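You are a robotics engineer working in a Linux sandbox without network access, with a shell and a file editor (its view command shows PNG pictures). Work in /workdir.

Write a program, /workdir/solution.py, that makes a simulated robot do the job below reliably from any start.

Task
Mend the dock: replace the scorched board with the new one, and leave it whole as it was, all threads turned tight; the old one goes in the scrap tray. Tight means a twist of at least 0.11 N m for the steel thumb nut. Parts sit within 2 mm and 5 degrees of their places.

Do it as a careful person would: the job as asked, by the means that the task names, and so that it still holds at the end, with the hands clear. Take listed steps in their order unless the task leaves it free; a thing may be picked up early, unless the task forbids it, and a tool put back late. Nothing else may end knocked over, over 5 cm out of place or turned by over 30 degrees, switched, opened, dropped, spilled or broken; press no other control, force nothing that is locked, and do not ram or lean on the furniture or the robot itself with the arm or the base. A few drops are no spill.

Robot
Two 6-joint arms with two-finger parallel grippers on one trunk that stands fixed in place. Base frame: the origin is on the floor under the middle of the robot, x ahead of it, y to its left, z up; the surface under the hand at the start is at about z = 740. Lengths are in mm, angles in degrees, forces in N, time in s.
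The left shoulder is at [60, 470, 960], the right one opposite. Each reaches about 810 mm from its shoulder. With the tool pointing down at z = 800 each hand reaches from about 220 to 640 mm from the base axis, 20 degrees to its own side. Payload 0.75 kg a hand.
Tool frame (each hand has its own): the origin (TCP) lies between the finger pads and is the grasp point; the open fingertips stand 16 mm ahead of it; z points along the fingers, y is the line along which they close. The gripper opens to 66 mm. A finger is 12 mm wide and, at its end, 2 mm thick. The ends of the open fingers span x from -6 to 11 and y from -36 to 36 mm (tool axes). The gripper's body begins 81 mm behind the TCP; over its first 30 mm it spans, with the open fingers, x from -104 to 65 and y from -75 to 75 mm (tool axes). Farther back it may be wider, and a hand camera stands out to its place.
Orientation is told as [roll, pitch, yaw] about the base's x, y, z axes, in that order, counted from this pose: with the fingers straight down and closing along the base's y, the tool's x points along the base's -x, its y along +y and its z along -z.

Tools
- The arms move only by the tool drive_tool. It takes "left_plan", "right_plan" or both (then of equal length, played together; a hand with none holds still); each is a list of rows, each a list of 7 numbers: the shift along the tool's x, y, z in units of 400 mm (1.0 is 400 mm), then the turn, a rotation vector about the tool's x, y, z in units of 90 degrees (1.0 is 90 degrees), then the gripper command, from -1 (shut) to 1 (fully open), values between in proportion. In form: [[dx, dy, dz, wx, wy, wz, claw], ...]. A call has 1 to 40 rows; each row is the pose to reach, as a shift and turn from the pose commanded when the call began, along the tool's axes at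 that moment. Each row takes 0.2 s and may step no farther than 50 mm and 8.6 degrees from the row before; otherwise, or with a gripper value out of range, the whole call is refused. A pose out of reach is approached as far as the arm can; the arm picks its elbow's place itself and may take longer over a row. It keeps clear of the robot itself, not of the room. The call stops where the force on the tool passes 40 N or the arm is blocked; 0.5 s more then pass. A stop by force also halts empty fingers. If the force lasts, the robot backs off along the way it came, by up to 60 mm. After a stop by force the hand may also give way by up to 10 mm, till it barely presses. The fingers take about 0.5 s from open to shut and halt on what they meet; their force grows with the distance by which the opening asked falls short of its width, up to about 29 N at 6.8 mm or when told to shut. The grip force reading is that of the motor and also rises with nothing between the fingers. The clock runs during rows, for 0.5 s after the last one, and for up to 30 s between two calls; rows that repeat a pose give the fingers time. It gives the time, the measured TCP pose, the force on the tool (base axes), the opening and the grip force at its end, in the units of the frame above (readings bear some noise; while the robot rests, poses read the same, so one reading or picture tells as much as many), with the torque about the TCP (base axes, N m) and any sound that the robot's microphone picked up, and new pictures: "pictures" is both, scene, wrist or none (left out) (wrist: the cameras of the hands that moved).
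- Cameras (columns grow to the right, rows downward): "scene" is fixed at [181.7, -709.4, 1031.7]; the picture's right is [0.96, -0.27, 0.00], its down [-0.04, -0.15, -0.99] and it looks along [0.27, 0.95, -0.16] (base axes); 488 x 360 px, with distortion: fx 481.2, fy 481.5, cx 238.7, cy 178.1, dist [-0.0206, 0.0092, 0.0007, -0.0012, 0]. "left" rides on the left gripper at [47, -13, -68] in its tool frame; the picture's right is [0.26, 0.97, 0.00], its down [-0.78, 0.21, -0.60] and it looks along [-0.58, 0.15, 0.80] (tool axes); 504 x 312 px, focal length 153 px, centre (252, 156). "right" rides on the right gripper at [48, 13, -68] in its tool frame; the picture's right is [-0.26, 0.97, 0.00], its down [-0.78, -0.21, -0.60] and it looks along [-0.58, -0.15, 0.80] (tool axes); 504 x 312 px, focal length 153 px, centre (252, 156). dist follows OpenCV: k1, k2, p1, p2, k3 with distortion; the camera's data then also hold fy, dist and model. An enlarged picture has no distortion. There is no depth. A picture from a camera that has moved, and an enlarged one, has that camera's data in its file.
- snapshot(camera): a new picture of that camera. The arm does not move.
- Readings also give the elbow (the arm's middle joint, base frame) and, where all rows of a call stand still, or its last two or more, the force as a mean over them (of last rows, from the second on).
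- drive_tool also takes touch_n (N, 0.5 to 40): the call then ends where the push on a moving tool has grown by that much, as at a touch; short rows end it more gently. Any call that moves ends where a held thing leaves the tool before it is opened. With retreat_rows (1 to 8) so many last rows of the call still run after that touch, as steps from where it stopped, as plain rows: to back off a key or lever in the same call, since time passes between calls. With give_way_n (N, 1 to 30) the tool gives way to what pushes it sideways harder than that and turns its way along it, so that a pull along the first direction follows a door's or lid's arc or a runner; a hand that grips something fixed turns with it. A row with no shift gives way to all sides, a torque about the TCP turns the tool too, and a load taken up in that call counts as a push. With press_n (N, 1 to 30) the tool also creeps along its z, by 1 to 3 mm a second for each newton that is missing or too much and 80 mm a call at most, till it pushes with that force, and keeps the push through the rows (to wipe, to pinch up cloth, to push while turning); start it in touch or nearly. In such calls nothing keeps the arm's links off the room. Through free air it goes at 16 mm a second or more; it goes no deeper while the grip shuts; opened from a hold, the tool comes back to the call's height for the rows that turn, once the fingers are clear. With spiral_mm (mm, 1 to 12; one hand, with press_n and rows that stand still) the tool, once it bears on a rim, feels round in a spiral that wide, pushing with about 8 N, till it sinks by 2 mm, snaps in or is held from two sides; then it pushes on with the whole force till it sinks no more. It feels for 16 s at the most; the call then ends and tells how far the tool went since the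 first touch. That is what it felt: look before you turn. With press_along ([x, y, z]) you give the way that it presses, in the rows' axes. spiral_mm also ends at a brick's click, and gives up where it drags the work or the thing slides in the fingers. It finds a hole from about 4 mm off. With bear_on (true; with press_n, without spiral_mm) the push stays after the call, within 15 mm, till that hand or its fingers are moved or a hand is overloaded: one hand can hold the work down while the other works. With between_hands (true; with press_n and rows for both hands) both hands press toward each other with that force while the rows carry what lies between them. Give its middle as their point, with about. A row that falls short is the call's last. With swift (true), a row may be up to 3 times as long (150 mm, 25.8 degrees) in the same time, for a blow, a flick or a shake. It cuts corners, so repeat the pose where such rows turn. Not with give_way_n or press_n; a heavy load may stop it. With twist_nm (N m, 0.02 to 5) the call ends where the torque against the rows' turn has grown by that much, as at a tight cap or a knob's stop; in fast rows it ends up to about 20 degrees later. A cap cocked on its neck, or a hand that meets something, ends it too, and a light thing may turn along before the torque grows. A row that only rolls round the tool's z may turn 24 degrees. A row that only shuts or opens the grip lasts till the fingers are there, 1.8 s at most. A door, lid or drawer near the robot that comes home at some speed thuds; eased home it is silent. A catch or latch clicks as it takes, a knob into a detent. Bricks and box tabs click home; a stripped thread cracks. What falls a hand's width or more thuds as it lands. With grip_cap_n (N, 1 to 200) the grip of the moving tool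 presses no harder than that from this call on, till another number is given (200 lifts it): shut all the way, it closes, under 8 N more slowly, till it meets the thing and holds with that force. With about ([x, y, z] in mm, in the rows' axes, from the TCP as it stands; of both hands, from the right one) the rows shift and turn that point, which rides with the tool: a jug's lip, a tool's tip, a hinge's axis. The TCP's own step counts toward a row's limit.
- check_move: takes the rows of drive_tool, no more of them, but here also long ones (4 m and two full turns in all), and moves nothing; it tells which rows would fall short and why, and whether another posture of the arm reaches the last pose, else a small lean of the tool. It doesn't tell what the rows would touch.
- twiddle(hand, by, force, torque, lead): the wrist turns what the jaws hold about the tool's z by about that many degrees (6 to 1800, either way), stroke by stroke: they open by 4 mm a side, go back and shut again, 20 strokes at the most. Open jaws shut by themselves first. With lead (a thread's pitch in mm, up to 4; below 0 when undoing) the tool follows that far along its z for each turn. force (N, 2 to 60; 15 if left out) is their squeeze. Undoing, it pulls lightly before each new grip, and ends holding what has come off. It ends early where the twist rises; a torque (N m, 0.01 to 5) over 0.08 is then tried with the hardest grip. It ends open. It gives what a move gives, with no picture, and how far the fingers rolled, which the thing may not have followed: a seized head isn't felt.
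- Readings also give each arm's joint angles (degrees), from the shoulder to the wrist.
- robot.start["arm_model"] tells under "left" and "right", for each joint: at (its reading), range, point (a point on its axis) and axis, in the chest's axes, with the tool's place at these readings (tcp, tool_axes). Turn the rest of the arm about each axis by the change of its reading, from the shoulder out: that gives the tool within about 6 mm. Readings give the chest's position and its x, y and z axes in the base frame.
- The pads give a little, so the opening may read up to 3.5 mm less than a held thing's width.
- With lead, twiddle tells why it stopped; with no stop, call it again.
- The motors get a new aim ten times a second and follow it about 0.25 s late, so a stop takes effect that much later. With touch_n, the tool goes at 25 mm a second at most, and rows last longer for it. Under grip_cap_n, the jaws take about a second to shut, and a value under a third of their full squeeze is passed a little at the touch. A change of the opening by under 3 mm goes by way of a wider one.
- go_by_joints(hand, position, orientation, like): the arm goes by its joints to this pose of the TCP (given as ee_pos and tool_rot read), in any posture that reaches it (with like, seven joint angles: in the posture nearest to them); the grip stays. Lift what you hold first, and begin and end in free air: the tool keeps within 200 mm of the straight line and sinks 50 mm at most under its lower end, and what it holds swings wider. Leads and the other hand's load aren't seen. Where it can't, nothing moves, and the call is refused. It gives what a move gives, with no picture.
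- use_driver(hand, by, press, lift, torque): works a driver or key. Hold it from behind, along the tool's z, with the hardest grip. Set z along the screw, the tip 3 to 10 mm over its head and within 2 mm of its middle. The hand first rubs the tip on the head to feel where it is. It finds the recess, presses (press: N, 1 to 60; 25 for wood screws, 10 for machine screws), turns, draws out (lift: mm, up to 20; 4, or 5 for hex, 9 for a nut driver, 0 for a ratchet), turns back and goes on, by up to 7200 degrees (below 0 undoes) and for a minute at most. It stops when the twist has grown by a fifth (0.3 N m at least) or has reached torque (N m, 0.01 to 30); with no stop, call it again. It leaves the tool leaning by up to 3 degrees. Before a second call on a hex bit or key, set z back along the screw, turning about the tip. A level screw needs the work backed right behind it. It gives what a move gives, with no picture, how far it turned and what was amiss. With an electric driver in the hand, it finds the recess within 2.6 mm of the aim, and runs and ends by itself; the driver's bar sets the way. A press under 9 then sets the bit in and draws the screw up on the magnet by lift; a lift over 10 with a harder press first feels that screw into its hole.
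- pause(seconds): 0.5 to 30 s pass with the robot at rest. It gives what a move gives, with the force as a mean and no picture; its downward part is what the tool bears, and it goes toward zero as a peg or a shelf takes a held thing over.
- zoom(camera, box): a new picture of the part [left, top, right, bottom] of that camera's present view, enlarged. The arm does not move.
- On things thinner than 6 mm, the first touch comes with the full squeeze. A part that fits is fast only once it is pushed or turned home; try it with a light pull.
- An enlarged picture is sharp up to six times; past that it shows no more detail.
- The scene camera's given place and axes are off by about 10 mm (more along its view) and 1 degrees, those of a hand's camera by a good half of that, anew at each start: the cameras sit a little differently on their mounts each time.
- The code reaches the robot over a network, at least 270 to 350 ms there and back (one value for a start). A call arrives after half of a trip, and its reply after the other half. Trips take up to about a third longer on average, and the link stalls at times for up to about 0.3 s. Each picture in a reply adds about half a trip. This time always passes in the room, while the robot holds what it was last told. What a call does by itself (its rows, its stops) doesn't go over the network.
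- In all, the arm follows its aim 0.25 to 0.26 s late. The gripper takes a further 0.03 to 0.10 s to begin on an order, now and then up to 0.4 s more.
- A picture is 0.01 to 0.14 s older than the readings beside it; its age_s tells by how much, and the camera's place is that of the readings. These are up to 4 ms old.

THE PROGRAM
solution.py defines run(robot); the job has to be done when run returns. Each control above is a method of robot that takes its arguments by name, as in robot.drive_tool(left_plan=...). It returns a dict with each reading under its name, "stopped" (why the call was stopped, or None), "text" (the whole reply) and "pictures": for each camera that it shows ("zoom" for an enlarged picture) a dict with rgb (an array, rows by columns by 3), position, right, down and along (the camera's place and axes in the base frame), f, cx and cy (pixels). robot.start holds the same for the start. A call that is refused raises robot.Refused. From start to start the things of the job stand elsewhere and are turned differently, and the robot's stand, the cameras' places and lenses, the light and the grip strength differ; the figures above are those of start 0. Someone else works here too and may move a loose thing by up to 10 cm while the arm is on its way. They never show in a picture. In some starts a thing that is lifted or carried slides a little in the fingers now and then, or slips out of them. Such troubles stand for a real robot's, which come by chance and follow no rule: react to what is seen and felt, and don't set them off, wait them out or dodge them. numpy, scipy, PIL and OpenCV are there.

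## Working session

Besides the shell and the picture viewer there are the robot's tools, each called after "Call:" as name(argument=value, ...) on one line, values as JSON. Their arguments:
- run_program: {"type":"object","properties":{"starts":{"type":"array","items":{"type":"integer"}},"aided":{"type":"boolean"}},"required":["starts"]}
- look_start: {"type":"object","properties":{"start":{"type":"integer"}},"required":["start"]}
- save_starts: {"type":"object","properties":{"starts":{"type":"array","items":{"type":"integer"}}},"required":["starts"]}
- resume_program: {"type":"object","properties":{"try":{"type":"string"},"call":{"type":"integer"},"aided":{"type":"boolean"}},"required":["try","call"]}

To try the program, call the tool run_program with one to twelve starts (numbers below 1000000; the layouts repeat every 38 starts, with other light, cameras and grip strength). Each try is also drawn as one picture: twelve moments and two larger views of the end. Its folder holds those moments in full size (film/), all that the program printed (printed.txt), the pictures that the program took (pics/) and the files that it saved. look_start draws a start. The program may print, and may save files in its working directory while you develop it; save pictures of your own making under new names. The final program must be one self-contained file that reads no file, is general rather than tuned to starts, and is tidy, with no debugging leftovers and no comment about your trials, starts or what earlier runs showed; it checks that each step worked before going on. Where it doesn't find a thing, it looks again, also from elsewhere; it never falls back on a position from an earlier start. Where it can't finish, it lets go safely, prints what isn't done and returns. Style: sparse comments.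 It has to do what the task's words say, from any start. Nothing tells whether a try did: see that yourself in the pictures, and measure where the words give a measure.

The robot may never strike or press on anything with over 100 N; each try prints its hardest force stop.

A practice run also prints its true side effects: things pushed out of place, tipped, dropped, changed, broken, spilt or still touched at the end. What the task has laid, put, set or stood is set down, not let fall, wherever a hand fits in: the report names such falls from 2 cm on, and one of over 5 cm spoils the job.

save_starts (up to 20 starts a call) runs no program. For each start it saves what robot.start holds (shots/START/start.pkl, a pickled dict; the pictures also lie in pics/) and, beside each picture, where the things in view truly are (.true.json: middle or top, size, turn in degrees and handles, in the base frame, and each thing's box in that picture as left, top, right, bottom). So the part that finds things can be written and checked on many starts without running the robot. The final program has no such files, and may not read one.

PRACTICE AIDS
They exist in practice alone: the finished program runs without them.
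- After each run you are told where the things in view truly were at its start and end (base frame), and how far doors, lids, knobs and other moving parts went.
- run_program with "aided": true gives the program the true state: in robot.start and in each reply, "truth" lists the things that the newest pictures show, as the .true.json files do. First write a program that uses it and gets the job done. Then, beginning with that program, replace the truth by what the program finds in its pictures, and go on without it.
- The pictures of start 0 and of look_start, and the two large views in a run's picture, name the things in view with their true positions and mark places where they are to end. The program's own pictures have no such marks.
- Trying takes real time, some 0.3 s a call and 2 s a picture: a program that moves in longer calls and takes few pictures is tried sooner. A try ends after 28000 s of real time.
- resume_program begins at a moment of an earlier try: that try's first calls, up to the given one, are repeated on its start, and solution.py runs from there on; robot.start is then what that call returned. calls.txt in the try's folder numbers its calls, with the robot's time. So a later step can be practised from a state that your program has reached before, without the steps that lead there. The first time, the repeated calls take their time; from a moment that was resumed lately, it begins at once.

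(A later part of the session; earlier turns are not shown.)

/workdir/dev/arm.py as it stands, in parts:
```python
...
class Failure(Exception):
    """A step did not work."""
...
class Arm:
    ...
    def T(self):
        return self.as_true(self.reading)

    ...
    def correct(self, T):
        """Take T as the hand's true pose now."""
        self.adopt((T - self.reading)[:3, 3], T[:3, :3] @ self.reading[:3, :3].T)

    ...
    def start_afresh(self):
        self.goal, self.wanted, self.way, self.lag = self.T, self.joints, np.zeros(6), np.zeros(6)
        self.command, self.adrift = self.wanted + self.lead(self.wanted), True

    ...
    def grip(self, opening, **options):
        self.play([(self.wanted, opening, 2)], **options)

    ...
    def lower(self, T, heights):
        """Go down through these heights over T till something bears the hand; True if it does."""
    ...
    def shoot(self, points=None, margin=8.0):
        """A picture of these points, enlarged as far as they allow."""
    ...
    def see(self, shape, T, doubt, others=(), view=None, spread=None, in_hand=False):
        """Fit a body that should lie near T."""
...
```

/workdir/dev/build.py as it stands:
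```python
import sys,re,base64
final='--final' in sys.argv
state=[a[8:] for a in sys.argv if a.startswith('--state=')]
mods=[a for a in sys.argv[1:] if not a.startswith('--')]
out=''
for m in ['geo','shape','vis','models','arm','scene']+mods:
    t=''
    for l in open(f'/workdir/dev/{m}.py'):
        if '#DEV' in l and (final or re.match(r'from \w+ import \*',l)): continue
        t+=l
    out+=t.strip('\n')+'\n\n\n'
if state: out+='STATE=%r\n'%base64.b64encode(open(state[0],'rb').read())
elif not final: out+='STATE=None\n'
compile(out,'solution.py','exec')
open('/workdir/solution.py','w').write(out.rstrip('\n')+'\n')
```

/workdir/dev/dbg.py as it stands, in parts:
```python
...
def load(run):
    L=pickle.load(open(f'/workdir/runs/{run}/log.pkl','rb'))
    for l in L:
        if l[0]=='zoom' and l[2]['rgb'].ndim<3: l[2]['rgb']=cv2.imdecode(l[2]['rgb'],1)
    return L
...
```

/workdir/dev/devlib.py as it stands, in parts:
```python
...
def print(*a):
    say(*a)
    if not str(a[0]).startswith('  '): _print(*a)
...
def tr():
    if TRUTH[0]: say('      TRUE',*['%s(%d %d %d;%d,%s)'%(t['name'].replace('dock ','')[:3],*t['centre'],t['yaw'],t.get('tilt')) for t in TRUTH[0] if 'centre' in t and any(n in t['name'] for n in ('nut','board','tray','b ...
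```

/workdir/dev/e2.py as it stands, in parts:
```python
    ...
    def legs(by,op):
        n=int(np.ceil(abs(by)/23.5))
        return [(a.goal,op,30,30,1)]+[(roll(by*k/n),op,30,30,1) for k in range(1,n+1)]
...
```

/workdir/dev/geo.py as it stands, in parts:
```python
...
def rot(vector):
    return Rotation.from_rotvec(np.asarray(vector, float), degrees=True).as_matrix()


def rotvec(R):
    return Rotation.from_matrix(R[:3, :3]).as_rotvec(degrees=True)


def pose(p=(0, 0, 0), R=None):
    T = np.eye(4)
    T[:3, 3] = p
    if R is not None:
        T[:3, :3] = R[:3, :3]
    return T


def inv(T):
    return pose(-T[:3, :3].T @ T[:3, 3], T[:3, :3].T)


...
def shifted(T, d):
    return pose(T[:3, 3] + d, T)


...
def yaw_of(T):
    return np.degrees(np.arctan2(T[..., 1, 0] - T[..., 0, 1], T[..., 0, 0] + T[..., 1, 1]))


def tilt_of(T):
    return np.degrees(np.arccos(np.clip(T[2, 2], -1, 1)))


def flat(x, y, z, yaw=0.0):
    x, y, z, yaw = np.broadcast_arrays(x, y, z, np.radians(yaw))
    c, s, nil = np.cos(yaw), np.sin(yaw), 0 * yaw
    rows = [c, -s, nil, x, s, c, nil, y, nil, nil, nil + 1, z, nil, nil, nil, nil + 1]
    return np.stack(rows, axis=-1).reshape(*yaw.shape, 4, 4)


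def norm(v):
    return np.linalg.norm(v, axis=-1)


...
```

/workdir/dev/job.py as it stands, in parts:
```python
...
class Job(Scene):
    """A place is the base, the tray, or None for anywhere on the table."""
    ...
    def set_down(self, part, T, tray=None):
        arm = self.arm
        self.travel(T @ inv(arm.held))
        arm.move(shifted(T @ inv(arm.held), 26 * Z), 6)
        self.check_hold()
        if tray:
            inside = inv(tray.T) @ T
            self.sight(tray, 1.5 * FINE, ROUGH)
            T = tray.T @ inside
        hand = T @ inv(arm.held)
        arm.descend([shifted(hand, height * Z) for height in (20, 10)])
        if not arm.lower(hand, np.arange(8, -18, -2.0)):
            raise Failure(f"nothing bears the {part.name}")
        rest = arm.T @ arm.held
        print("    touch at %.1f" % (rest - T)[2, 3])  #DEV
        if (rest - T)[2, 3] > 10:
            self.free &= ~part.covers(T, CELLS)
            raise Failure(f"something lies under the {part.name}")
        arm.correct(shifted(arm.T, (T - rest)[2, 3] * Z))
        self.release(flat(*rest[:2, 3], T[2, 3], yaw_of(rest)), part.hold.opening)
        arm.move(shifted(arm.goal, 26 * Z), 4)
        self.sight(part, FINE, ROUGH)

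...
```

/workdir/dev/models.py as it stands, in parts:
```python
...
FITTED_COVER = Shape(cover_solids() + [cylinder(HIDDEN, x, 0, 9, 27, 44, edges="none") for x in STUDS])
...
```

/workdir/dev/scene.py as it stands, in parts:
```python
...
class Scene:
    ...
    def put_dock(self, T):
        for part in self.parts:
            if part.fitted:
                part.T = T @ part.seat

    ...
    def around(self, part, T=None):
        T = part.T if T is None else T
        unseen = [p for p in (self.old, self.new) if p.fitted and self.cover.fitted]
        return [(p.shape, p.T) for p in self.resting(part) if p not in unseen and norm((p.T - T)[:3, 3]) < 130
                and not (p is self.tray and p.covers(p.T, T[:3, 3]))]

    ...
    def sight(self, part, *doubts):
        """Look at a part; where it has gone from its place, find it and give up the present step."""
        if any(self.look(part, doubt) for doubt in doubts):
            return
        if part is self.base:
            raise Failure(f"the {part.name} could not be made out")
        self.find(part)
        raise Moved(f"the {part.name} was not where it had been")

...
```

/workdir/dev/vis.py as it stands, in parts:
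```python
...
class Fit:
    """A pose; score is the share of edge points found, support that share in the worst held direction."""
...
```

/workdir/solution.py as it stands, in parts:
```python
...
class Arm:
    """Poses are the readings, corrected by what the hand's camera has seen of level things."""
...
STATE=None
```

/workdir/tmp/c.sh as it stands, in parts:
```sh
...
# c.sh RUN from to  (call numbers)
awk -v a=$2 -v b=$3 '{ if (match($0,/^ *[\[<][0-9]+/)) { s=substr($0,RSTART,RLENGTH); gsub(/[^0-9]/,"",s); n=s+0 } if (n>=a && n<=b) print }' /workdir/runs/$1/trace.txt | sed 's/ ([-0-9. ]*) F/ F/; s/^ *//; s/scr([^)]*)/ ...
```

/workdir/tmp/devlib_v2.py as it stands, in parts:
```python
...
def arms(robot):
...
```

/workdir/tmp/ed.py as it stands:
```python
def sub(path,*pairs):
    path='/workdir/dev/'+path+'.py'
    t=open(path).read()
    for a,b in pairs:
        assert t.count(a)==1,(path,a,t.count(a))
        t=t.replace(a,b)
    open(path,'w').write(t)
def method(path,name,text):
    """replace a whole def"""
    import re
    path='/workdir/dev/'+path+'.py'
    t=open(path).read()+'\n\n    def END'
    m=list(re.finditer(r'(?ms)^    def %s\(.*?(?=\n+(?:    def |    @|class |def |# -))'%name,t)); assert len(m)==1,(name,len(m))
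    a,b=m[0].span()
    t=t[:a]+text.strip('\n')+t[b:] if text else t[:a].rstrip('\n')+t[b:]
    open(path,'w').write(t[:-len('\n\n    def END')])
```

View /workdir/tmp/a.png

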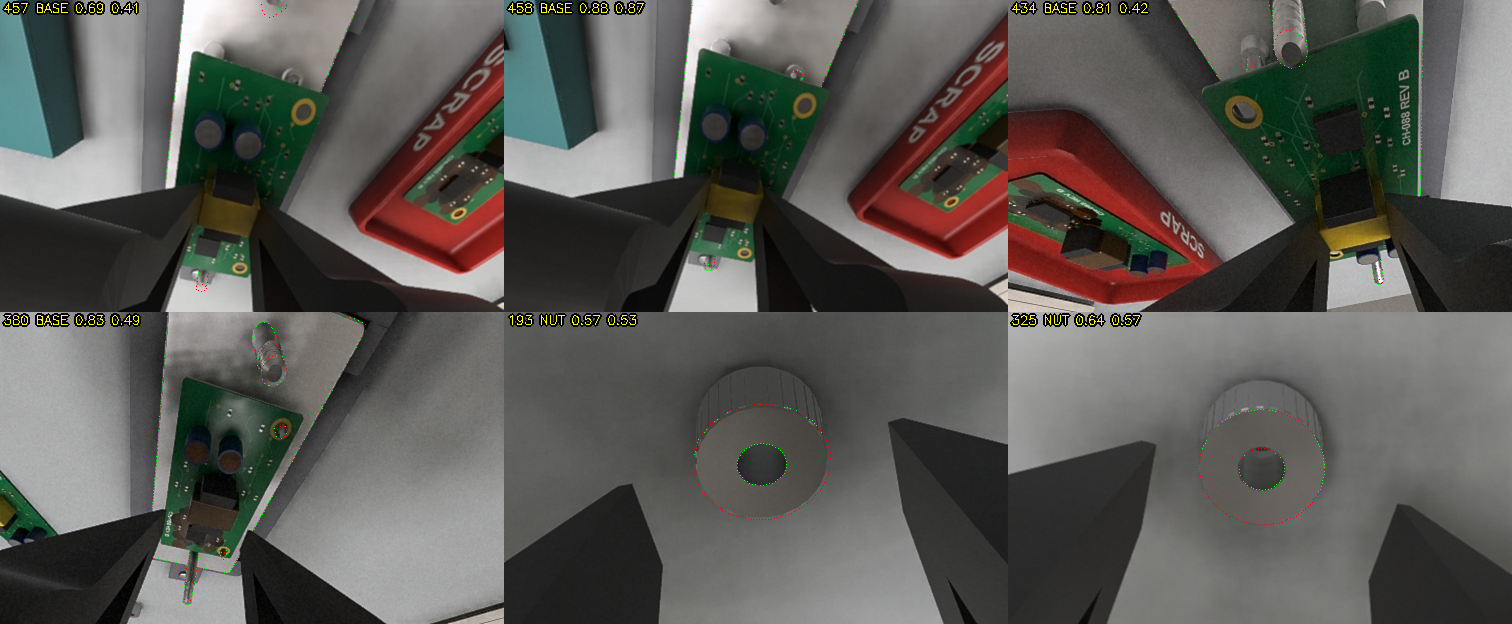

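```bash
cd /workdir/tmp; grep -n "\.look(" ../dev/scene.py ../dev/job.py; cat > edit2.py <<'E'
from ed import *
method('scene','look','''
    def look(self, part, doubts):
        """Find a part near its known place, and take the hand's height and slant from it."""
        arm, found = self.arm, Fit(None)
        shape = FITTED_COVER if part is self.cover and part.fitted else part.shape
        for doubt in np.multiply(doubts, (1, 1, 0.3, 0.03, 0.03, 0.01) if part.round else 1):
            if found.merit < 0.8:
                fit = arm.see(shape, part.T, doubt, self.around(part))
                if fit.merit > found.merit and tilt_of(inv(part.T) @ fit.T) < 2 + 2 * doubt[3]:
                    found = fit
        if found.merit < (0.4 if part.round else 0.6):
            return False
        rest = flat(*found.T[:2, 3], part.T[2, 3], yaw_of(found.T @ inv(part.T))) @ pose(R=part.T)
        hand = rest @ inv(found.T) @ arm.T
        back = (arm.T - hand)[:3, 3] * (1, 1, 0)
        arm.correct(shifted(hand, back))
        part.T = shifted(rest, back)
        if part is self.face:
            self.put_dock(part.T)
        arm.corrections[self.base if part is self.face else part] = arm.offset, arm.skew
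        return True
''')
sub('scene',("        if any(self.look(part, doubt) for doubt in doubts):\n","        if self.look(part, doubts):\n"))
sub('job',
("""        if not arm.lower(hand, np.arange(8, -18, -2.0)):
            raise""","""        borne = arm.lower(hand, np.arange(8, -18, -2.0))
        if (arm.T - hand)[2, 3] > 4:
            # Friction in the joints can feel like an early touch.
            borne = arm.lower(arm.goal, np.arange(-2, -24, -2.0))
        if not borne:
            raise"""))
E
python3 edit2.py; cd ..; grep -h "slip\|slid\|drop" runs/*/printed.txt | sort | uniq -c | head; ls runs/057_start194; cat runs/057_start194/printed.txt; grep -h "thud\|click\|sound" runs/05[37]*/trace.txt | cut -c1-200 | head -20
```

```text
../dev/scene.py:126:        if any(self.look(part, doubt) for doubt in doubts):
      3 Trying again: the fingers slid off a thumb nut.
calls.txt
film
film.png
log.pkl
pics
printed.txt
solution.py
state_189.pkl
state_322.pkl
state_362.pkl
state_402.pkl
state_412.pkl
state_453.pkl
state_508.pkl
state_56.pkl
state_648.pkl
state_796.pkl
trace.txt
Trying again: the new board was not where it had been.
A thumb nut is down and has borne 0.21 N m.
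A thumb nut is down and has borne 0.21 N m.
```

```bash
cd /workdir; grep -l "does not sit in the fingers" runs/*/printed.txt; cat runs/052_start1000/printed.txt; grep -h "leaves\|left the\|slipped" runs/*/trace.txt runs/*/printed.txt runs/*/calls.txt | cut -c1-260 | sort | uniq | head -20; grep -l "leaves\|left the\|slipped" runs/*/trace.txt runs/*/printed.txt
```

```text
runs/039_start19/printed.txt
runs/044_start150/printed.txt
Trying again: the left arm fell short (stopped in row 8 (left hand): the held thing left the tool; the commanded pose is now the measured one).
Trying again: the scrap tray was not where it had been.
Trying again: the scrap tray was not where it had been.
Trying again: the scrap tray was not where it had been.
Trying again: the scrap tray was not where it had been.
Trying again: the left arm fell short (stopped in row 6 (left hand): the held thing left the tool; the commanded pose is now the measured one).
Trying again: the scrap tray was not where it had been.
Trying again: the scrap tray was not where it had been.
Trying again: the scrap tray was not where it had been.
Stopped: too many tries with the scorched board failed. Not done: put the scorched board in the tray, fit the new board, put the cover back, tighten the second thumb nut, tighten the first thumb nut.
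  [139] 257.1 r (488.0 -3.4 792.5) e(6.9 -3.7 7.8) (5.0 4.5 -27.8) F(4.3 4.2 0.6) Tz -0.02 q7 -129.4 gap 0.0 stopped in row 16 (right hand): the held thing left the tool
  [148] 247.7 l (527.4 44.1 784.8) e(0.7 1.8 -0.4) (1.3 -0.7 -6.5) F(-5.8 6.0 0.2) Tz -0.03 q7 151.3 gap 7.7 stopped in row 16 (left hand): the held thing left the tool
  [1663] 2828.8 l (375.1 94.3 782.4) e(-4.4 -7.5 -1.3) (-0.7 0.0 -36.7) F(-0.7 0.7 -0.2) Tz -0.01 q7 117.2 gap 11.3 stopped in row 16 (left hand): the held thing left the tool
  [200] 333.1 l (540.3 29.7 786.2) e(-0.3 -2.0 0.9) (6.7 -6.5 -32.7) F(-2.1 1.9 2.6) Tz -0.01 q7 121.4 gap 8.3 stopped in row 16 (left hand): the held thing left the tool
  [242] 437.5 r (481.8 6.3 785.7) e(-2.5 2.8 0.5) (-21.7 -24.3 131.3) F(2.0 3.0 0.7) Tz -0.03 q7 67.0 gap 0.0 stopped in row 8 (right hand): the held thing left the tool
  [347] 536.6 l (481.2 86.2 818.0) e(0.9 -2.0 -5.5) (-0.1 -0.5 0.1) F(1.6 -0.9 0.8) Tz 0.0 q7 -57.0 gap 0.0 stopped in row 8 (left hand): the held thing left the tool
  [456] 713.5 l [385.9 200.3 787.8] err [6.7 0.6 2.1] [-1.2 -0.8 40.7] F [ 1.   0.5 -0.8] Tz 0.04 q7 -127.7 gap 0.3 0.4 stopped in row 17 (left hand): the held thing left the tool; the commanded pose is now the measured one
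  [478] 786.5 l [376.4 209.3 784.6] err [-2.8  9.6 -0.6] [  0.7   1.2 -41. ] F [ 0. -1.  4.] Tz -0.06 q7 -11.2 gap 0.0 22.9 stopped in row 14 (left hand): the held thing left the tool; the commanded pose is now the measured one
  [489] 813.1 l [378.8 210.3 784.8] err [-0.4 10.6 -0.4] [  0.6   1.1 -49.9] F [ 0.2 -0.1  3.3] Tz -0.01 q7 -20.5 gap 0.0 25.5 stopped in row 17 (left hand): the held thing left the tool; the commanded pose is now the measured one
  [507] 766.4 l [382.9 202.7 787.3] err [ 2.9 -0.7  1.6] [-0.6 -0.9  0.4] F [-0.3  1.3 -0.1] Tz 0.01 q7 -167.5 gap 10.8 6.4 stopped in row 17 (left hand): the held thing left the tool; the commanded pose is now the measured one
  [69] 97.9 l (538.8 48.0 789.7) e(8.0 5.2 4.5) (-18.0 14.9 93.1) F(4.3 -0.6 -0.7) Tz 0.01 q7 -108.3 gap 0.0 stopped in row 6 (left hand): the held thing left the tool
  [902] 1320.0 l (526.2 151.2 790.3) e(-6.8 -2.3 -6.5) (2.9 4.3 -15.4) F(-1.0 0.8 0.4) Tz 0.0 q7 48.2 gap 0.0 stopped in row 8 (left hand): the held thing left the tool
<run_path>.Failure: the left arm fell short (stopped in row 8 (left hand): the held thing left the tool; the commanded pose is now the measured one)
Trying again: the left arm fell short (stopped in row 16 (left hand): the held thing left the tool; the commanded pose is now the measured one).
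Trying again: the left arm fell short (stopped in row 6 (left hand): the held thing left the tool; the commanded pose is now the measured one).
Trying again: the left arm fell short (stopped in row 8 (left hand): the held thing left the tool; the commanded pose is now the measured one).
Trying again: the right arm fell short (stopped in row 16 (right hand): the held thing left the tool; the commanded pose is now the measured one).
Trying again: the right arm fell short (stopped in row 8 (right hand): the held thing left the tool; the commanded pose is now the measured one).
runs/031_start19/trace.txt
runs/031_start9/trace.txt
runs/035_start9/trace.txt
runs/043_start140/trace.txt
runs/045_start133/trace.txt
runs/053_start153/trace.txt
runs/019_start3/printed.txt
runs/020_start3/printed.txt
runs/023_start3/printed.txt
runs/031_start19/printed.txt
runs/031_start9/printed.txt
runs/035_start9/printed.txt
runs/043_start140/printed.txt
runs/045_start133/printed.txt
runs/052_start1000/printed.txt
runs/053_start153/printed.txt
```

```bash
cd /workdir/dev; cat > e26.py <<'E'
DROP=dict(armed=None,done=[],rng=None)
_take=Job.take; _follow=Arm.follow
def take(self,part,grasp):
    if DROP['rng'] is None: DROP['rng']=np.random.default_rng(int(abs(self.arms[0].robot.start['left_ee_pos'][0]*10)))
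    rng=DROP['rng']; key=(self.done,)
    if key not in DROP['done'] and not STATE:
        DROP['done'].append(key)
        if rng.random()<PDROP[part.name]: DROP['armed']=(rng.choice(['rise','rise','travel']),rng.uniform(0.3,1),part.T[2,3])
    _take(self,part,grasp)
def follow(self,legs,opening=None,**o):
    a=DROP['armed']
    if a and self.load:
        end=legs[-1][0]; d=(end-self.goal)[:3,3]
        if a[0]=='rise' and len(legs)==2 and d[2]>4 or norm(d[:2])>40:
            DROP['armed']=None
            mid=pose(self.goal[:3,3]+a[1]*d,rot(a[1]*rotvec(end@inv(self.goal)))@self.goal[:3,:3])
            _follow(self,[(mid,8)])
            print('DROP',self.load.name,a,(self.T@self.held)[:3,3])
            self.grip(min(66,self.gap+8)); self.grip(0); self.shoot(); tr()
            self.start_afresh()
            raise Failure('dropped')
    return _follow(self,legs,opening,**o)
Job.take=take; Arm.follow=follow
PDROP={'thumb nut':0.6,'cover':0.35,'new board':0.6,'scorched board':0.6}
E
python3 build.py devlib job devrun e26
```

```text
(no output)
```

Call:
run_program(starts=[227,230,250,252,244,260,263,237], aided=true)

```text
start 227: the program ran to its end; ended at 1587 s after 1038 calls; force stops 0; side effects: none; picture: runs/060_start227/film.png
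truly, at the start (base frame, mm): new board middle [494.0, -192.0, 748.0], turned -104.0 degrees; dock cover middle [430.0, -55.0, 768.0], turned -90.0 degrees; steel thumb nut middle [430.0, 0.0, 784.0], turned -90.0 degrees; steel thumb nut middle [430.0, -105.0, 784.0], turned -90.0 degrees; scrap tray top [461.0, 89.0, 748.0], turned 23.0 degrees; dock base middle [430.0, -55.0, 766.0], turned -90.0 degrees; scrap tray middle [461.0, 90.0, 754.0], turned 23.0 degrees; dock leaflet middle [753.0, -91.0, 873.0], turned -74.0 degrees
truly, at the end (base frame, mm): new board middle [430.0, -55.0, 765.0], turned -90.0 degrees; dock cover middle [430.0, -56.0, 768.0], turned -91.0 degrees; steel thumb nut middle [431.0, 0.0, 784.0], turned -64.0 degrees; steel thumb nut middle [430.0, -105.0, 784.0], turned -33.0 degrees; scorched board middle [462.0, 90.0, 756.0], turned 23.0 degrees; scrap tray top [461.0, 89.0, 748.0], turned 23.0 degrees; middle frame middle [540.0, -580.0, 751.0], turned -92.0 degrees; scrap tray middle [461.0, 90.0, 754.0], turned 23.0 degrees; dock base middle [430.0, -55.0, 766.0], turned -90.0 degrees
DROP thumb nut (np.str_('rise'), 0.3072226824453121, np.float64(779.0)) [ 432.15 -106.99  799.9 ]
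Trying again: dropped.
DROP thumb nut (np.str_('travel'), 0.7328523701046459, np.float64(779.0)) [354.89  23.55 807.74]
Trying again: dropped.
DROP cover (np.str_('travel'), 0.43300837934171565, np.float64(752.0)) [414.22 -89.95 806.13]
Trying again: dropped.
DROP scorched board (np.str_('rise'), 0.4840306866629054, np.float64(757.0)) [432.83 -59.76 789.3 ]
Trying again: dropped.
DROP new board (np.str_('rise'), 0.49766809441426774, np.float64(740.0)) [ 494.21 -192.16  771.7 ]
Trying again: dropped.
DROP cover (np.str_('rise'), 0.36808622561292315, np.float64(740.0)) [291.43 -97.04 762.91]
Trying again: dropped.
DROP thumb nut (np.str_('rise'), 0.6249010283695144, np.float64(740.0)) [326.72  29.66 782.1 ]
Trying again: dropped.
A thumb nut is down and has borne 0.13 N m.
A thumb nut is down and has borne 0.13 N m.

start 230: the program ran to its end; ended at 1049 s after 725 calls; force stops 0; side effects: none; picture: runs/060_start230/film.png
truly, at the start (base frame, mm): new board middle [284.0, -54.0, 748.0], turned -167.0 degrees; dock cover middle [430.0, 45.0, 768.0], turned -90.0 degrees; steel thumb nut middle [430.0, 100.0, 784.0], turned -90.0 degrees; steel thumb nut middle [430.0, -5.0, 784.0], turned -90.0 degrees; scrap tray top [546.0, 79.0, 744.0], turned -99.0 degrees; dock base middle [430.0, 45.0, 766.0], turned -90.0 degrees; scrap tray middle [546.0, 79.0, 750.0], turned -99.0 degrees
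truly, at the end (base frame, mm): new board middle [430.0, 46.0, 765.0], turned -90.0 degrees; dock cover middle [429.0, 46.0, 768.0], turned -90.0 degrees; steel thumb nut middle [478.0, 32.0, 748.0], turned 68.0 degrees; steel thumb nut middle [390.0, -115.0, 745.0], turned -42.0 degrees; scorched board middle [547.0, 80.0, 752.0], turned -100.0 degrees; scrap tray top [547.0, 79.0, 744.0], turned -99.0 degrees; middle frame middle [540.0, -480.0, 751.0], turned -92.0 degrees; dock base middle [430.0, 46.0, 766.0], turned -90.0 degrees
DROP thumb nut (np.str_('rise'), 0.3679636695562024, np.float64(779.0)) [427.64 103.   800.3 ]
Trying again: dropped.
DROP cover (np.str_('travel'), 0.8820047971903373, np.float64(752.0)) [397.96 108.33 807.3 ]
Trying again: dropped.
DROP scorched board (np.str_('rise'), 0.9878516746313537, np.float64(757.0)) [433.69  47.91 806.5 ]
Trying again: dropped.
DROP new board (np.str_('rise'), 0.5149629690300629, np.float64(740.0)) [282.78 -52.03 773.69]
Trying again: dropped.
DROP thumb nut (np.str_('travel'), 0.9182705982705128, np.float64(740.0)) [464.42  96.02 828.54]
Trying again: dropped.
FAILED tighten the second thumb nut the thumb nut is nowhere to be seen

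start 250: the program ran to its end; ended at 314 s after 213 calls; force stops 0; side effects: none; picture: runs/060_start250/film.png
truly, at the start (base frame, mm): new board middle [344.0, -220.0, 748.0], turned -118.0 degrees; dock cover middle [430.0, -55.0, 768.0], turned -90.0 degrees; steel thumb nut middle [430.0, 0.0, 784.0], turned -90.0 degrees; steel thumb nut middle [430.0, -105.0, 784.0], turned -90.0 degrees; scrap tray top [573.0, 86.0, 744.0], turned -81.0 degrees; dock base middle [430.0, -55.0, 766.0], turned -90.0 degrees; scrap tray middle [573.0, 86.0, 750.0], turned -81.0 degrees; dock leaflet middle [760.0, -181.0, 873.0], turned -85.0 degrees
truly, at the end (base frame, mm): new board middle [344.0, -220.0, 748.0], turned -118.0 degrees; dock cover middle [430.0, -55.0, 768.0], turned -90.0 degrees; steel thumb nut middle [430.0, 0.0, 784.0], turned -90.0 degrees; steel thumb nut middle [440.0, -101.0, 786.0], turned -65.0 degrees; scrap tray top [573.0, 86.0, 744.0], turned -81.0 degrees; middle frame middle [540.0, -580.0, 751.0], turned -92.0 degrees; dock base middle [430.0, -55.0, 766.0], turned -90.0 degrees
DROP thumb nut (np.str_('rise'), 0.8895703427396542, np.float64(779.0)) [ 429.74 -103.59  806.4 ]
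Trying again: dropped.
FAILED take off the first thumb nut the thumb nut is nowhere to be seen

start 252: the program ran to its end; ended at 1471 s after 999 calls; force stops 0; side effects: none; picture: runs/060_start252/film.png
truly, at the start (base frame, mm): new board middle [309.0, 287.0, 748.0], turned -8.0 degrees; dock cover middle [380.0, 145.0, 768.0], turned -90.0 degrees; steel thumb nut middle [380.0, 200.0, 784.0], turned -90.0 degrees; steel thumb nut middle [380.0, 95.0, 784.0], turned -90.0 degrees; scrap tray top [485.0, 298.0, 744.0], turned -89.0 degrees; dock base middle [380.0, 145.0, 766.0], turned -90.0 degrees; scrap tray middle [485.0, 298.0, 750.0], turned -89.0 degrees; dock leaflet middle [694.0, 32.0, 873.0], turned -102.0 degrees
truly, at the end (base frame, mm): new board middle [380.0, 146.0, 765.0], turned -91.0 degrees; dock cover middle [380.0, 146.0, 768.0], turned -91.0 degrees; steel thumb nut middle [381.0, 200.0, 784.0], turned 112.0 degrees; steel thumb nut middle [380.0, 95.0, 784.0], turned -82.0 degrees; scorched board middle [488.0, 299.0, 752.0], turned 92.0 degrees; scrap tray top [486.0, 298.0, 744.0], turned -88.0 degrees; middle frame middle [490.0, -380.0, 751.0], turned -92.0 degrees; scrap tray middle [486.0, 298.0, 750.0], turned -88.0 degrees; dock base middle [380.0, 145.0, 766.0], turned -91.0 degrees; back shell middle [495.0, -600.0, 763.0], turned -90.0 degrees; screen unit middle [620.0, -390.0, 746.0], turned -88.0 degrees
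DROP thumb nut (np.str_('rise'), 0.9092405802493642, np.float64(779.0)) [383.99 194.18 805.7 ]
Trying again: dropped.
DROP scorched board (np.str_('travel'), 0.45365847480872046, np.float64(757.0)) [386.28 199.81 807.91]
Trying again: dropped.
DROP new board (np.str_('rise'), 0.9286532264863125, np.float64(740.0)) [312.38 283.35 801.81]
Trying again: dropped.
DROP cover (np.str_('rise'), 0.41894729314969115, np.float64(740.0)) [326.18 -61.74 763.41]
Trying again: dropped.
DROP thumb nut (np.str_('rise'), 0.34545269976433934, np.float64(740.0)) [277.06  65.56 760.11]
Trying again: dropped.
A thumb nut is down and has borne 0.21 N m.
DROP thumb nut (np.str_('rise'), 0.8376710600138226, np.float64(740.0)) [276.6  176.11 795.3 ]
Trying again: dropped.
A thumb nut is down and has borne 0.21 N m.

start 244: the program ran to its end; ended at 315 s after 223 calls; force stops 0; side effects: none; picture: runs/060_start244/film.png
truly, at the start (base frame, mm): new board middle [287.0, 233.0, 748.0], turned -87.0 degrees; dock cover middle [380.0, 95.0, 768.0], turned -90.0 degrees; steel thumb nut middle [380.0, 150.0, 784.0], turned -90.0 degrees; steel thumb nut middle [380.0, 45.0, 784.0], turned -90.0 degrees; scrap tray top [501.0, 213.0, 744.0], turned -101.0 degrees; dock base middle [380.0, 95.0, 766.0], turned -90.0 degrees; scrap tray middle [501.0, 213.0, 750.0], turned -101.0 degrees
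truly, at the end (base frame, mm): new board middle [287.0, 233.0, 748.0], turned -87.0 degrees; dock cover middle [379.0, 95.0, 768.0], turned -90.0 degrees; steel thumb nut middle [379.0, 150.0, 784.0], turned -90.0 degrees; steel thumb nut middle [369.0, 42.0, 786.0], turned -76.0 degrees; scrap tray top [501.0, 213.0, 744.0], turned -101.0 degrees; middle frame middle [490.0, -430.0, 751.0], turned -92.0 degrees; scrap tray middle [501.0, 213.0, 750.0], turned -101.0 degrees; dock base middle [379.0, 95.0, 766.0], turned -90.0 degrees; back shell middle [495.0, -650.0, 763.0], turned -90.0 degrees; screen unit middle [620.0, -440.0, 746.0], turned -88.0 degrees
DROP thumb nut (np.str_('rise'), 0.34338557334213893, np.float64(779.0)) [381.87  38.25 800.  ]
Trying again: dropped.
FAILED take off the first thumb nut the thumb nut is nowhere to be seen

start 260: the program ran to its end; ended at 1318 s after 898 calls; force stops 0; side effects: none; picture: runs/060_start260/film.png
truly, at the start (base frame, mm): new board middle [338.0, -74.0, 748.0], turned 99.0 degrees; dock cover middle [380.0, 95.0, 768.0], turned -90.0 degrees; steel thumb nut middle [380.0, 150.0, 784.0], turned -90.0 degrees; steel thumb nut middle [380.0, 45.0, 784.0], turned -90.0 degrees; scrap tray top [328.0, 252.0, 744.0], turned -158.0 degrees; scrap tray middle [328.0, 252.0, 750.0], turned -158.0 degrees; dock base middle [380.0, 95.0, 766.0], turned -90.0 degrees; dock leaflet middle [622.0, 3.0, 873.0], turned -82.0 degrees
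truly, at the end (base frame, mm): dock cover middle [380.0, 95.0, 768.0], turned -90.0 degrees; steel thumb nut middle [380.0, 150.0, 784.0], turned -72.0 degrees; steel thumb nut middle [380.0, 45.0, 784.0], turned -15.0 degrees; scorched board middle [328.0, 253.0, 752.0], turned 23.0 degrees; scrap tray top [328.0, 252.0, 744.0], turned -158.0 degrees; scrap tray middle [328.0, 252.0, 750.0], turned -158.0 degrees; middle frame middle [490.0, -430.0, 751.0], turned -92.0 degrees; dock base middle [380.0, 95.0, 766.0], turned -90.0 degrees; back shell middle [495.0, -650.0, 763.0], turned -90.0 degrees; screen unit middle [620.0, -440.0, 746.0], turned -88.0 degrees
DROP thumb nut (np.str_('rise'), 0.6649377527378322, np.float64(779.0)) [380.59  42.16 804.3 ]
Trying again: dropped.
DROP thumb nut (np.str_('rise'), 0.37574867370645576, np.float64(740.0)) [259.9  -46.35 762.9 ]
Trying again: dropped.
A thumb nut is down and has borne 0.21 N m.
DROP thumb nut (np.str_('travel'), 0.4135430177965363, np.float64(740.0)) [393.93 -97.23 814.36]
Trying again: dropped.
A thumb nut is down and has borne 0.21 N m.

start 263: the program ran to its end; ended at 306 s after 218 calls; force stops 0; side effects: none; picture: runs/060_start263/film.png
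truly, at the start (base frame, mm): new board middle [332.0, -1.0, 748.0], turned 29.0 degrees; dock cover middle [480.0, 45.0, 768.0], turned -90.0 degrees; steel thumb nut middle [480.0, 100.0, 784.0], turned -90.0 degrees; steel thumb nut middle [480.0, -5.0, 784.0], turned -90.0 degrees; scrap tray top [358.0, 168.0, 744.0], turned -53.0 degrees; scrap tray middle [358.0, 168.0, 750.0], turned -53.0 degrees; dock base middle [480.0, 45.0, 766.0], turned -90.0 degrees; dock leaflet middle [696.0, 17.0, 873.0], turned -75.0 degrees
truly, at the end (base frame, mm): new board middle [332.0, -1.0, 748.0], turned 29.0 degrees; dock cover middle [479.0, 44.0, 768.0], turned -90.0 degrees; steel thumb nut middle [480.0, 99.0, 784.0], turned -90.0 degrees; steel thumb nut middle [509.0, -44.0, 747.0], turned 73.0 degrees; scrap tray top [358.0, 168.0, 744.0], turned -53.0 degrees; scrap tray middle [358.0, 168.0, 750.0], turned -53.0 degrees; middle frame middle [590.0, -480.0, 751.0], turned -92.0 degrees
DROP thumb nut (np.str_('rise'), 0.35969206406925663, np.float64(779.0)) [481.98  -9.19 798.89]
Trying again: dropped.
FAILED take off the first thumb nut the thumb nut is nowhere to be seen

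start 237: the program ran to its end; ended at 1377 s after 928 calls; force stops 0; side effects: none; picture: runs/060_start237/film.png
truly, at the start (base frame, mm): new board middle [320.0, 12.0, 748.0], turned 144.0 degrees; dock cover middle [480.0, -55.0, 768.0], turned -90.0 degrees; steel thumb nut middle [480.0, 0.0, 784.0], turned -90.0 degrees; steel thumb nut middle [480.0, -105.0, 784.0], turned -90.0 degrees; scrap tray top [609.0, 38.0, 744.0], turned -77.0 degrees; dock base middle [480.0, -55.0, 766.0], turned -90.0 degrees; scrap tray middle [609.0, 38.0, 750.0], turned -77.0 degrees
truly, at the end (base frame, mm): new board middle [481.0, -56.0, 765.0], turned -90.0 degrees; dock cover middle [481.0, -56.0, 768.0], turned -91.0 degrees; steel thumb nut middle [481.0, 0.0, 784.0], turned -37.0 degrees; steel thumb nut middle [471.0, -107.0, 786.0], turned -171.0 degrees; scorched board middle [607.0, 46.0, 752.0], turned -66.0 degrees; middle frame middle [590.0, -580.0, 751.0], turned -92.0 degrees
DROP thumb nut (np.str_('rise'), 0.7292625817927638, np.float64(779.0)) [480.47   1.51 805.61]
Trying again: dropped.
DROP cover (np.str_('travel'), 0.9031095785451864, np.float64(740.0)) [470.51 -77.2  804.65]
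Trying again: dropped.
A thumb nut is down and has borne 0.21 N m.
DROP thumb nut (np.str_('rise'), 0.6981360428557777, np.float64(740.0)) [ 371.36 -130.27  784.21]
Trying again: dropped.
Trying again: the right arm fell short (stopped in row 12 (right hand): the held thing left the tool; the commanded pose is now the measured one).
FAILED tighten the first thumb nut the thumb nut is nowhere to be seen
```

```bash
cd /workdir; grep -n -B12 -A40 "held thing left" runs/060_start237/trace.txt | sed 's/scr([^)]*)//g; s/sco([^)]*)//g; s/new([^)]*)//g' | cut -c1-190 | head -70; for r in 230 250 244 263; do grep TRUE runs/060_start$r/trace.txt | tail -1; done
```

```text
1016-  [870] 1311.2 r (468.0 -111.6 785.9) e(-0.3 0.3 -1.1) (0.2 0.1 0.4) F(0.3 0.3 1.4) Tz 0.02 q7 -157.4 gap 22.1
1017-  [871] 1312.2 r (467.7 -111.6 783.7) e(-0.6 0.3 -0.3) (0.2 0.1 0.4) F(0.5 0.9 1.6) Tz 0.01 q7 -157.4 gap 22.1
1018-  [872] 1313.4 r (467.3 -111.7 782.4) e(-1.0 0.2 -1.6) (0.2 0.1 0.5) F(2.3 3.0 0.4) Tz -0.02 q7 -157.4 gap 13.6
1019-  [873] 1317.5 r (465.4 -109.1 782.9) e(-3.9 4.0 -1.1) (0.3 0.2 0.6) F(3.3 4.7 1.8) Tz 0.04 q7 157.8 gap 13.6
1020-    stroke -315 lean 1
1021-      TRUE  cov(481 -56 768;-91,0) ste(481 0 784;-37,0) ste(464 -112 787;-25,90) bas(481 -55 766;-90,0) 
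1022-  [875] 1320.3 r (462.7 -104.6 783.2) e(-6.7 8.5 -0.8) (0.6 0.1 0.9) F(2.2 2.5 1.7) Tz 0.04 q7 157.9 gap 22.3
1023-  [876] 1321.7 r (467.3 -112.9 794.0) e(-2.1 0.2 -1.6) (0.0 0.4 -0.1) F(1.3 0.5 -3.7) Tz 0.02 q7 158.1 gap 22.5
1024-  [877] 1325.3 r (468.7 -111.8 794.9) e(0.3 0.2 1.1) (0.1 0.0 -0.4) F(0.6 -0.2 -1.3) Tz -0.02 q7 -156.6 gap 22.5
1025-  [878] 1326.8 r (468.0 -112.1 786.4) e(-0.4 -0.1 -0.4) (0.1 0.0 0.2) F(1.0 0.9 2.6) Tz -0.01 q7 -157.1 gap 22.5
1026-  [879] 1327.9 r (467.8 -112.3 782.6) e(-0.5 -0.3 -1.2) (0.1 0.1 0.2) F(-0.4 -0.7 1.8) Tz 0.02 q7 -157.1 gap 22.5
1027-  [880] 1329.1 r (468.1 -112.2 781.5) e(-0.3 -0.2 -2.3) (0.1 0.0 0.2) F(3.6 2.8 -0.1) Tz -0.01 q7 -157.1 gap 14.5
1028:  [881] 1332.2 r (468.4 -108.4 781.7) e(-1.0 4.7 -2.1) (1.7 0.5 124.0) F(2.6 2.7 0.6) Tz 0.02 q7 34.3 gap 10.8 stopped in row 12 (right hand): the held thing left the tool
1029:Trying again: the right arm fell short (stopped in row 12 (right hand): the held thing left the tool; the commanded pose is now the measured one).
1030-      TRUE  cov(481 -56 768;-91,0) ste(481 0 784;-37,0) ste(471 -107 786;-171,89) bas(481 -55 766;-90,0) 
1031-STATE 881 9 1332.2
1032-      TRUE  cov(481 -56 768;-91,0) ste(481 0 784;-37,0) ste(471 -107 786;-171,89) bas(481 -55 766;-90,0) 
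1033-  [882] 1333.7 r (468.5 -108.4 781.7) e(0.1 -0.0 -0.0) (0.0 0.0 0.0) F(2.7 2.0 0.2) Tz -0.02 q7 34.3 gap 26.0
1034-  [883] 1336.2 r (466.9 -109.7 813.6) e(-1.5 -1.3 -2.4) (-0.2 0.3 -0.0) F(0.3 0.6 -3.2) Tz 0.03 q7 34.3 gap 26.0
1035-  [884] 1337.2 r (467.0 -109.6 813.9) e(0.1 0.1 0.3) (0.0 0.0 0.0) F(-1.6 -0.3 -1.0) Tz 0.0 q7 34.3 gap 26.0
1036-  [885] 1338.4 r (467.2 -109.5 814.1) e(0.2 0.2 0.5) (0.0 -0.1 0.0) F(0.0 -1.3 0.0) Tz 0.01 q7 34.3 gap 26.0
1037-  [886] 1339.9 r (511.2 -130.9 834.4) e(-0.6 -0.9 -1.6) (-0.0 0.2 -0.4) F(-7.2 -5.8 0.3) Tz -0.01 q7 -3.4 gap 21.9
1038-    <887> FITTED_COVER 0.96 0.96 at (479.0 -58.9 749.7) -91.2 tilt 2.0 moved (6.5 2.5 -2.3) (-1.9 0.8 1.2)
1039-  [888] 1341.7 r (478.3 -102.4 815.7) e(-2.4 2.0 -2.1) (0.1 0.2 0.2) F(1.0 0.2 1.8) Tz 0.02 q7 1.1 gap 21.9
1040-  [889] 1343.4 r (479.9 -103.6 807.6) e(-0.9 0.8 -0.2) (0.1 0.1 0.0) F(0.2 0.1 1.5) Tz 0.01 q7 1.2 gap 21.9
1041-    <890> NUT 0.51 0.42 at (472.3 -108.8 781.0) -91.2 tilt 0.0 moved (-7.0 -3.1 -1.3) (0.0 0.0 0.0)
1042-  [891] 1345.5 r (479.4 -105.3 813.9) e(-1.3 -1.0 -2.1) (-0.3 0.2 0.0) F(1.6 1.2 -2.6) Tz -0.01 q7 1.2 gap 21.9
1043-    <893> NUT 0.38 0.34 at (481.1 -145.7 740.4) 0.0 tilt 0.0 moved (3.2 -1.6 0.4) (0.0 -0.0 0.0)
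1044-    <894> NUT 0.00 0.00 at (509.3 -69.2 740.0) 0.0 tilt 0.0 moved (0.0 0.0 0.0) (0.0 0.0 0.0)
1045-    <895> NUT 0.49 0.39 at (468.7 -108.6 781.1) -0.0 tilt 0.0 moved (1.3 0.6 2.1) (0.0 -0.0 -0.0)
1046-    <896> NUT 0.27 0.27 at (452.9 -116.4 778.8) 0.0 tilt 0.0 moved (0.2 1.8 -0.2) (0.0 -0.0 0.0)
1047-    <897> NUT 0.51 0.40 at (470.6 -106.9 778.5) 0.0 tilt 0.0 moved (-7.3 0.2 -0.5) (-0.0 -0.0 0.0)
1048-  [898] 1350.5 r (461.2 -102.3 906.8) e(0.5 2.1 0.4) (0.1 0.2 0.0) F(6.7 5.8 0.1) Tz 0.01 q7 2.6 gap 21.9
1049-    <900> NUT 0.28 0.21 at (480.0 -145.7 742.1) -0.0 tilt 0.0 moved (3.6 -1.5 2.1) (-0.0 -0.0 -0.0)
1050-    <901> NUT 0.00 0.00 at (495.3 26.7 740.0) 0.0 tilt 0.0 moved (0.0 0.0 0.0) (0.0 0.0 0.0)
1051-    <902> NUT 0.48 0.30 at (468.1 -107.1 779.6) 0.0 tilt 0.0 moved (0.1 2.0 0.6) (-0.0 -0.0 0.0)
1052-    <903> NUT 0.22 0.21 at (481.5 -42.8 778.5) 0.0 tilt 0.0 moved (0.2 -1.5 -0.5) (0.0 -0.0 0.0)
1053-  [904] 1354.7 r (438.4 -39.7 908.0) e(-3.8 3.0 1.1) (0.1 0.2 0.0) F(0.3 0.3 1.9) Tz 0.01 q7 5.1 gap 21.9
1054-    <906> NUT 0.23 0.22 at (470.0 -144.0 738.6) -0.0 tilt 0.0 moved (-4.4 -2.7 -1.4) (-0.0 0.0 -0.0)
1055-    <907> NUT 0.00 0.00 at (500.9 17.6 740.0) 0.0 tilt 0.0 moved (0.0 0.0 0.0) (0.0 0.0 0.0)
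1056-    <908> NUT 0.37 0.29 at (478.3 -77.5 779.6) 0.0 tilt 0.0 moved (1.2 -1.3 0.6) (-0.0 0.0 0.0)
1057-    <909> NUT 0.34 0.28 at (479.5 -52.1 778.4) -0.0 tilt 0.0 moved (0.2 -0.3 -0.6) (0.0 0.0 -0.0)
1058-  [910] 1359.3 r (479.9 -166.1 903.4) e(0.6 -0.5 -2.9) (-0.1 -0.3 -0.3) F(-5.5 -3.7 -0.4) Tz -0.03 q7 1.4 gap 21.9
1059-    <912> NUT 0.28 0.24 at (482.2 -148.1 739.8) 0.0 tilt 0.0 moved (3.6 -0.4 -0.2) (-0.0 0.0 0.0)
1060-    <913> NUT 0.00 0.00 at (488.3 21.8 740.0) 0.0 tilt 0.0 moved (0.0 0.0 0.0) (0.0 0.0 0.0)
1061-    <914> NUT 0.21 0.17 at (478.8 -48.0 775.2) -0.0 tilt 0.0 moved (-3.2 -5.4 -3.8) (0.0 -0.0 -0.0)
1062-    <915> NUT 0.30 0.24 at (479.3 -58.4 776.7) 0.0 tilt 0.0 moved (-1.3 0.3 -2.3) (-0.0 0.0 0.0)
1063-  [916] 1364.1 r (501.3 -122.1 905.8) e(-1.6 0.8 -1.1) (-0.2 0.1 0.1) F(6.9 5.4 -1.0) Tz -0.03 q7 2.6 gap 21.9
1064-    <918> NUT 0.37 0.32 at (591.7 -18.4 744.2) 0.0 tilt 0.0 moved (-1.7 1.9 0.2) (-0.0 -0.0 0.0)
1065-    <919> NUT 0.22 0.20 at (480.6 -139.0 741.9) 0.0 tilt 0.0 moved (2.7 3.7 1.9) (0.0 -0.0 0.0)
1066-    <920> NUT 0.38 0.30 at (480.8 -75.3 779.5) -0.0 tilt 0.0 moved (-0.5 0.9 0.5) (0.0 0.0 -0.0)
1067-  [921] 1368.3 r (419.2 -104.9 906.7) e(-0.1 0.8 0.4) (-0.2 -0.2 0.2) F(-4.7 -3.9 -0.8) Tz 0.04 q7 1.2 gap 21.9
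1068-    <923> NUT 0.32 0.23 at (479.7 -146.6 741.7) -0.0 tilt 0.0 moved (3.9 -0.4 1.7) (-0.0 0.0 -0.0)
1069-    <924> NUT 0.46 0.35 at (467.1 -107.0 780.6) -0.0 tilt 0.0 moved (1.9 2.8 1.6) (-0.0 0.0 -0.0)
      TRUE new(430 46 765;-90,0) cov(429 46 768;-90,0) ste(478 32 748;68,53) ste(390 -115 745;-42,0) sco(547 80 752;-100,0) bas(430 46 766;-90,0) scr(547 79 750;-99,0)
      TRUE new(344 -220 748;-118,0) cov(430 -55 768;-90,0) ste(430 0 784;-90,0) ste(440 -101 786;-65,90) bas(430 -55 766;-90,0) scr(573 86 750;-81,0)
      TRUE new(287 233 748;-87,0) cov(379 95 768;-90,0) ste(379 150 784;-90,0) ste(369 42 786;-76,90) bas(379 95 766;-90,0) scr(501 213 750;-101,0)
      TRUE new(332 -1 748;29,0) cov(479 44 768;-90,0) ste(480 99 784;-90,0) ste(509 -44 747;73,90) bas(479 44 766;-90,0) scr(358 168 750;-53,0)
```

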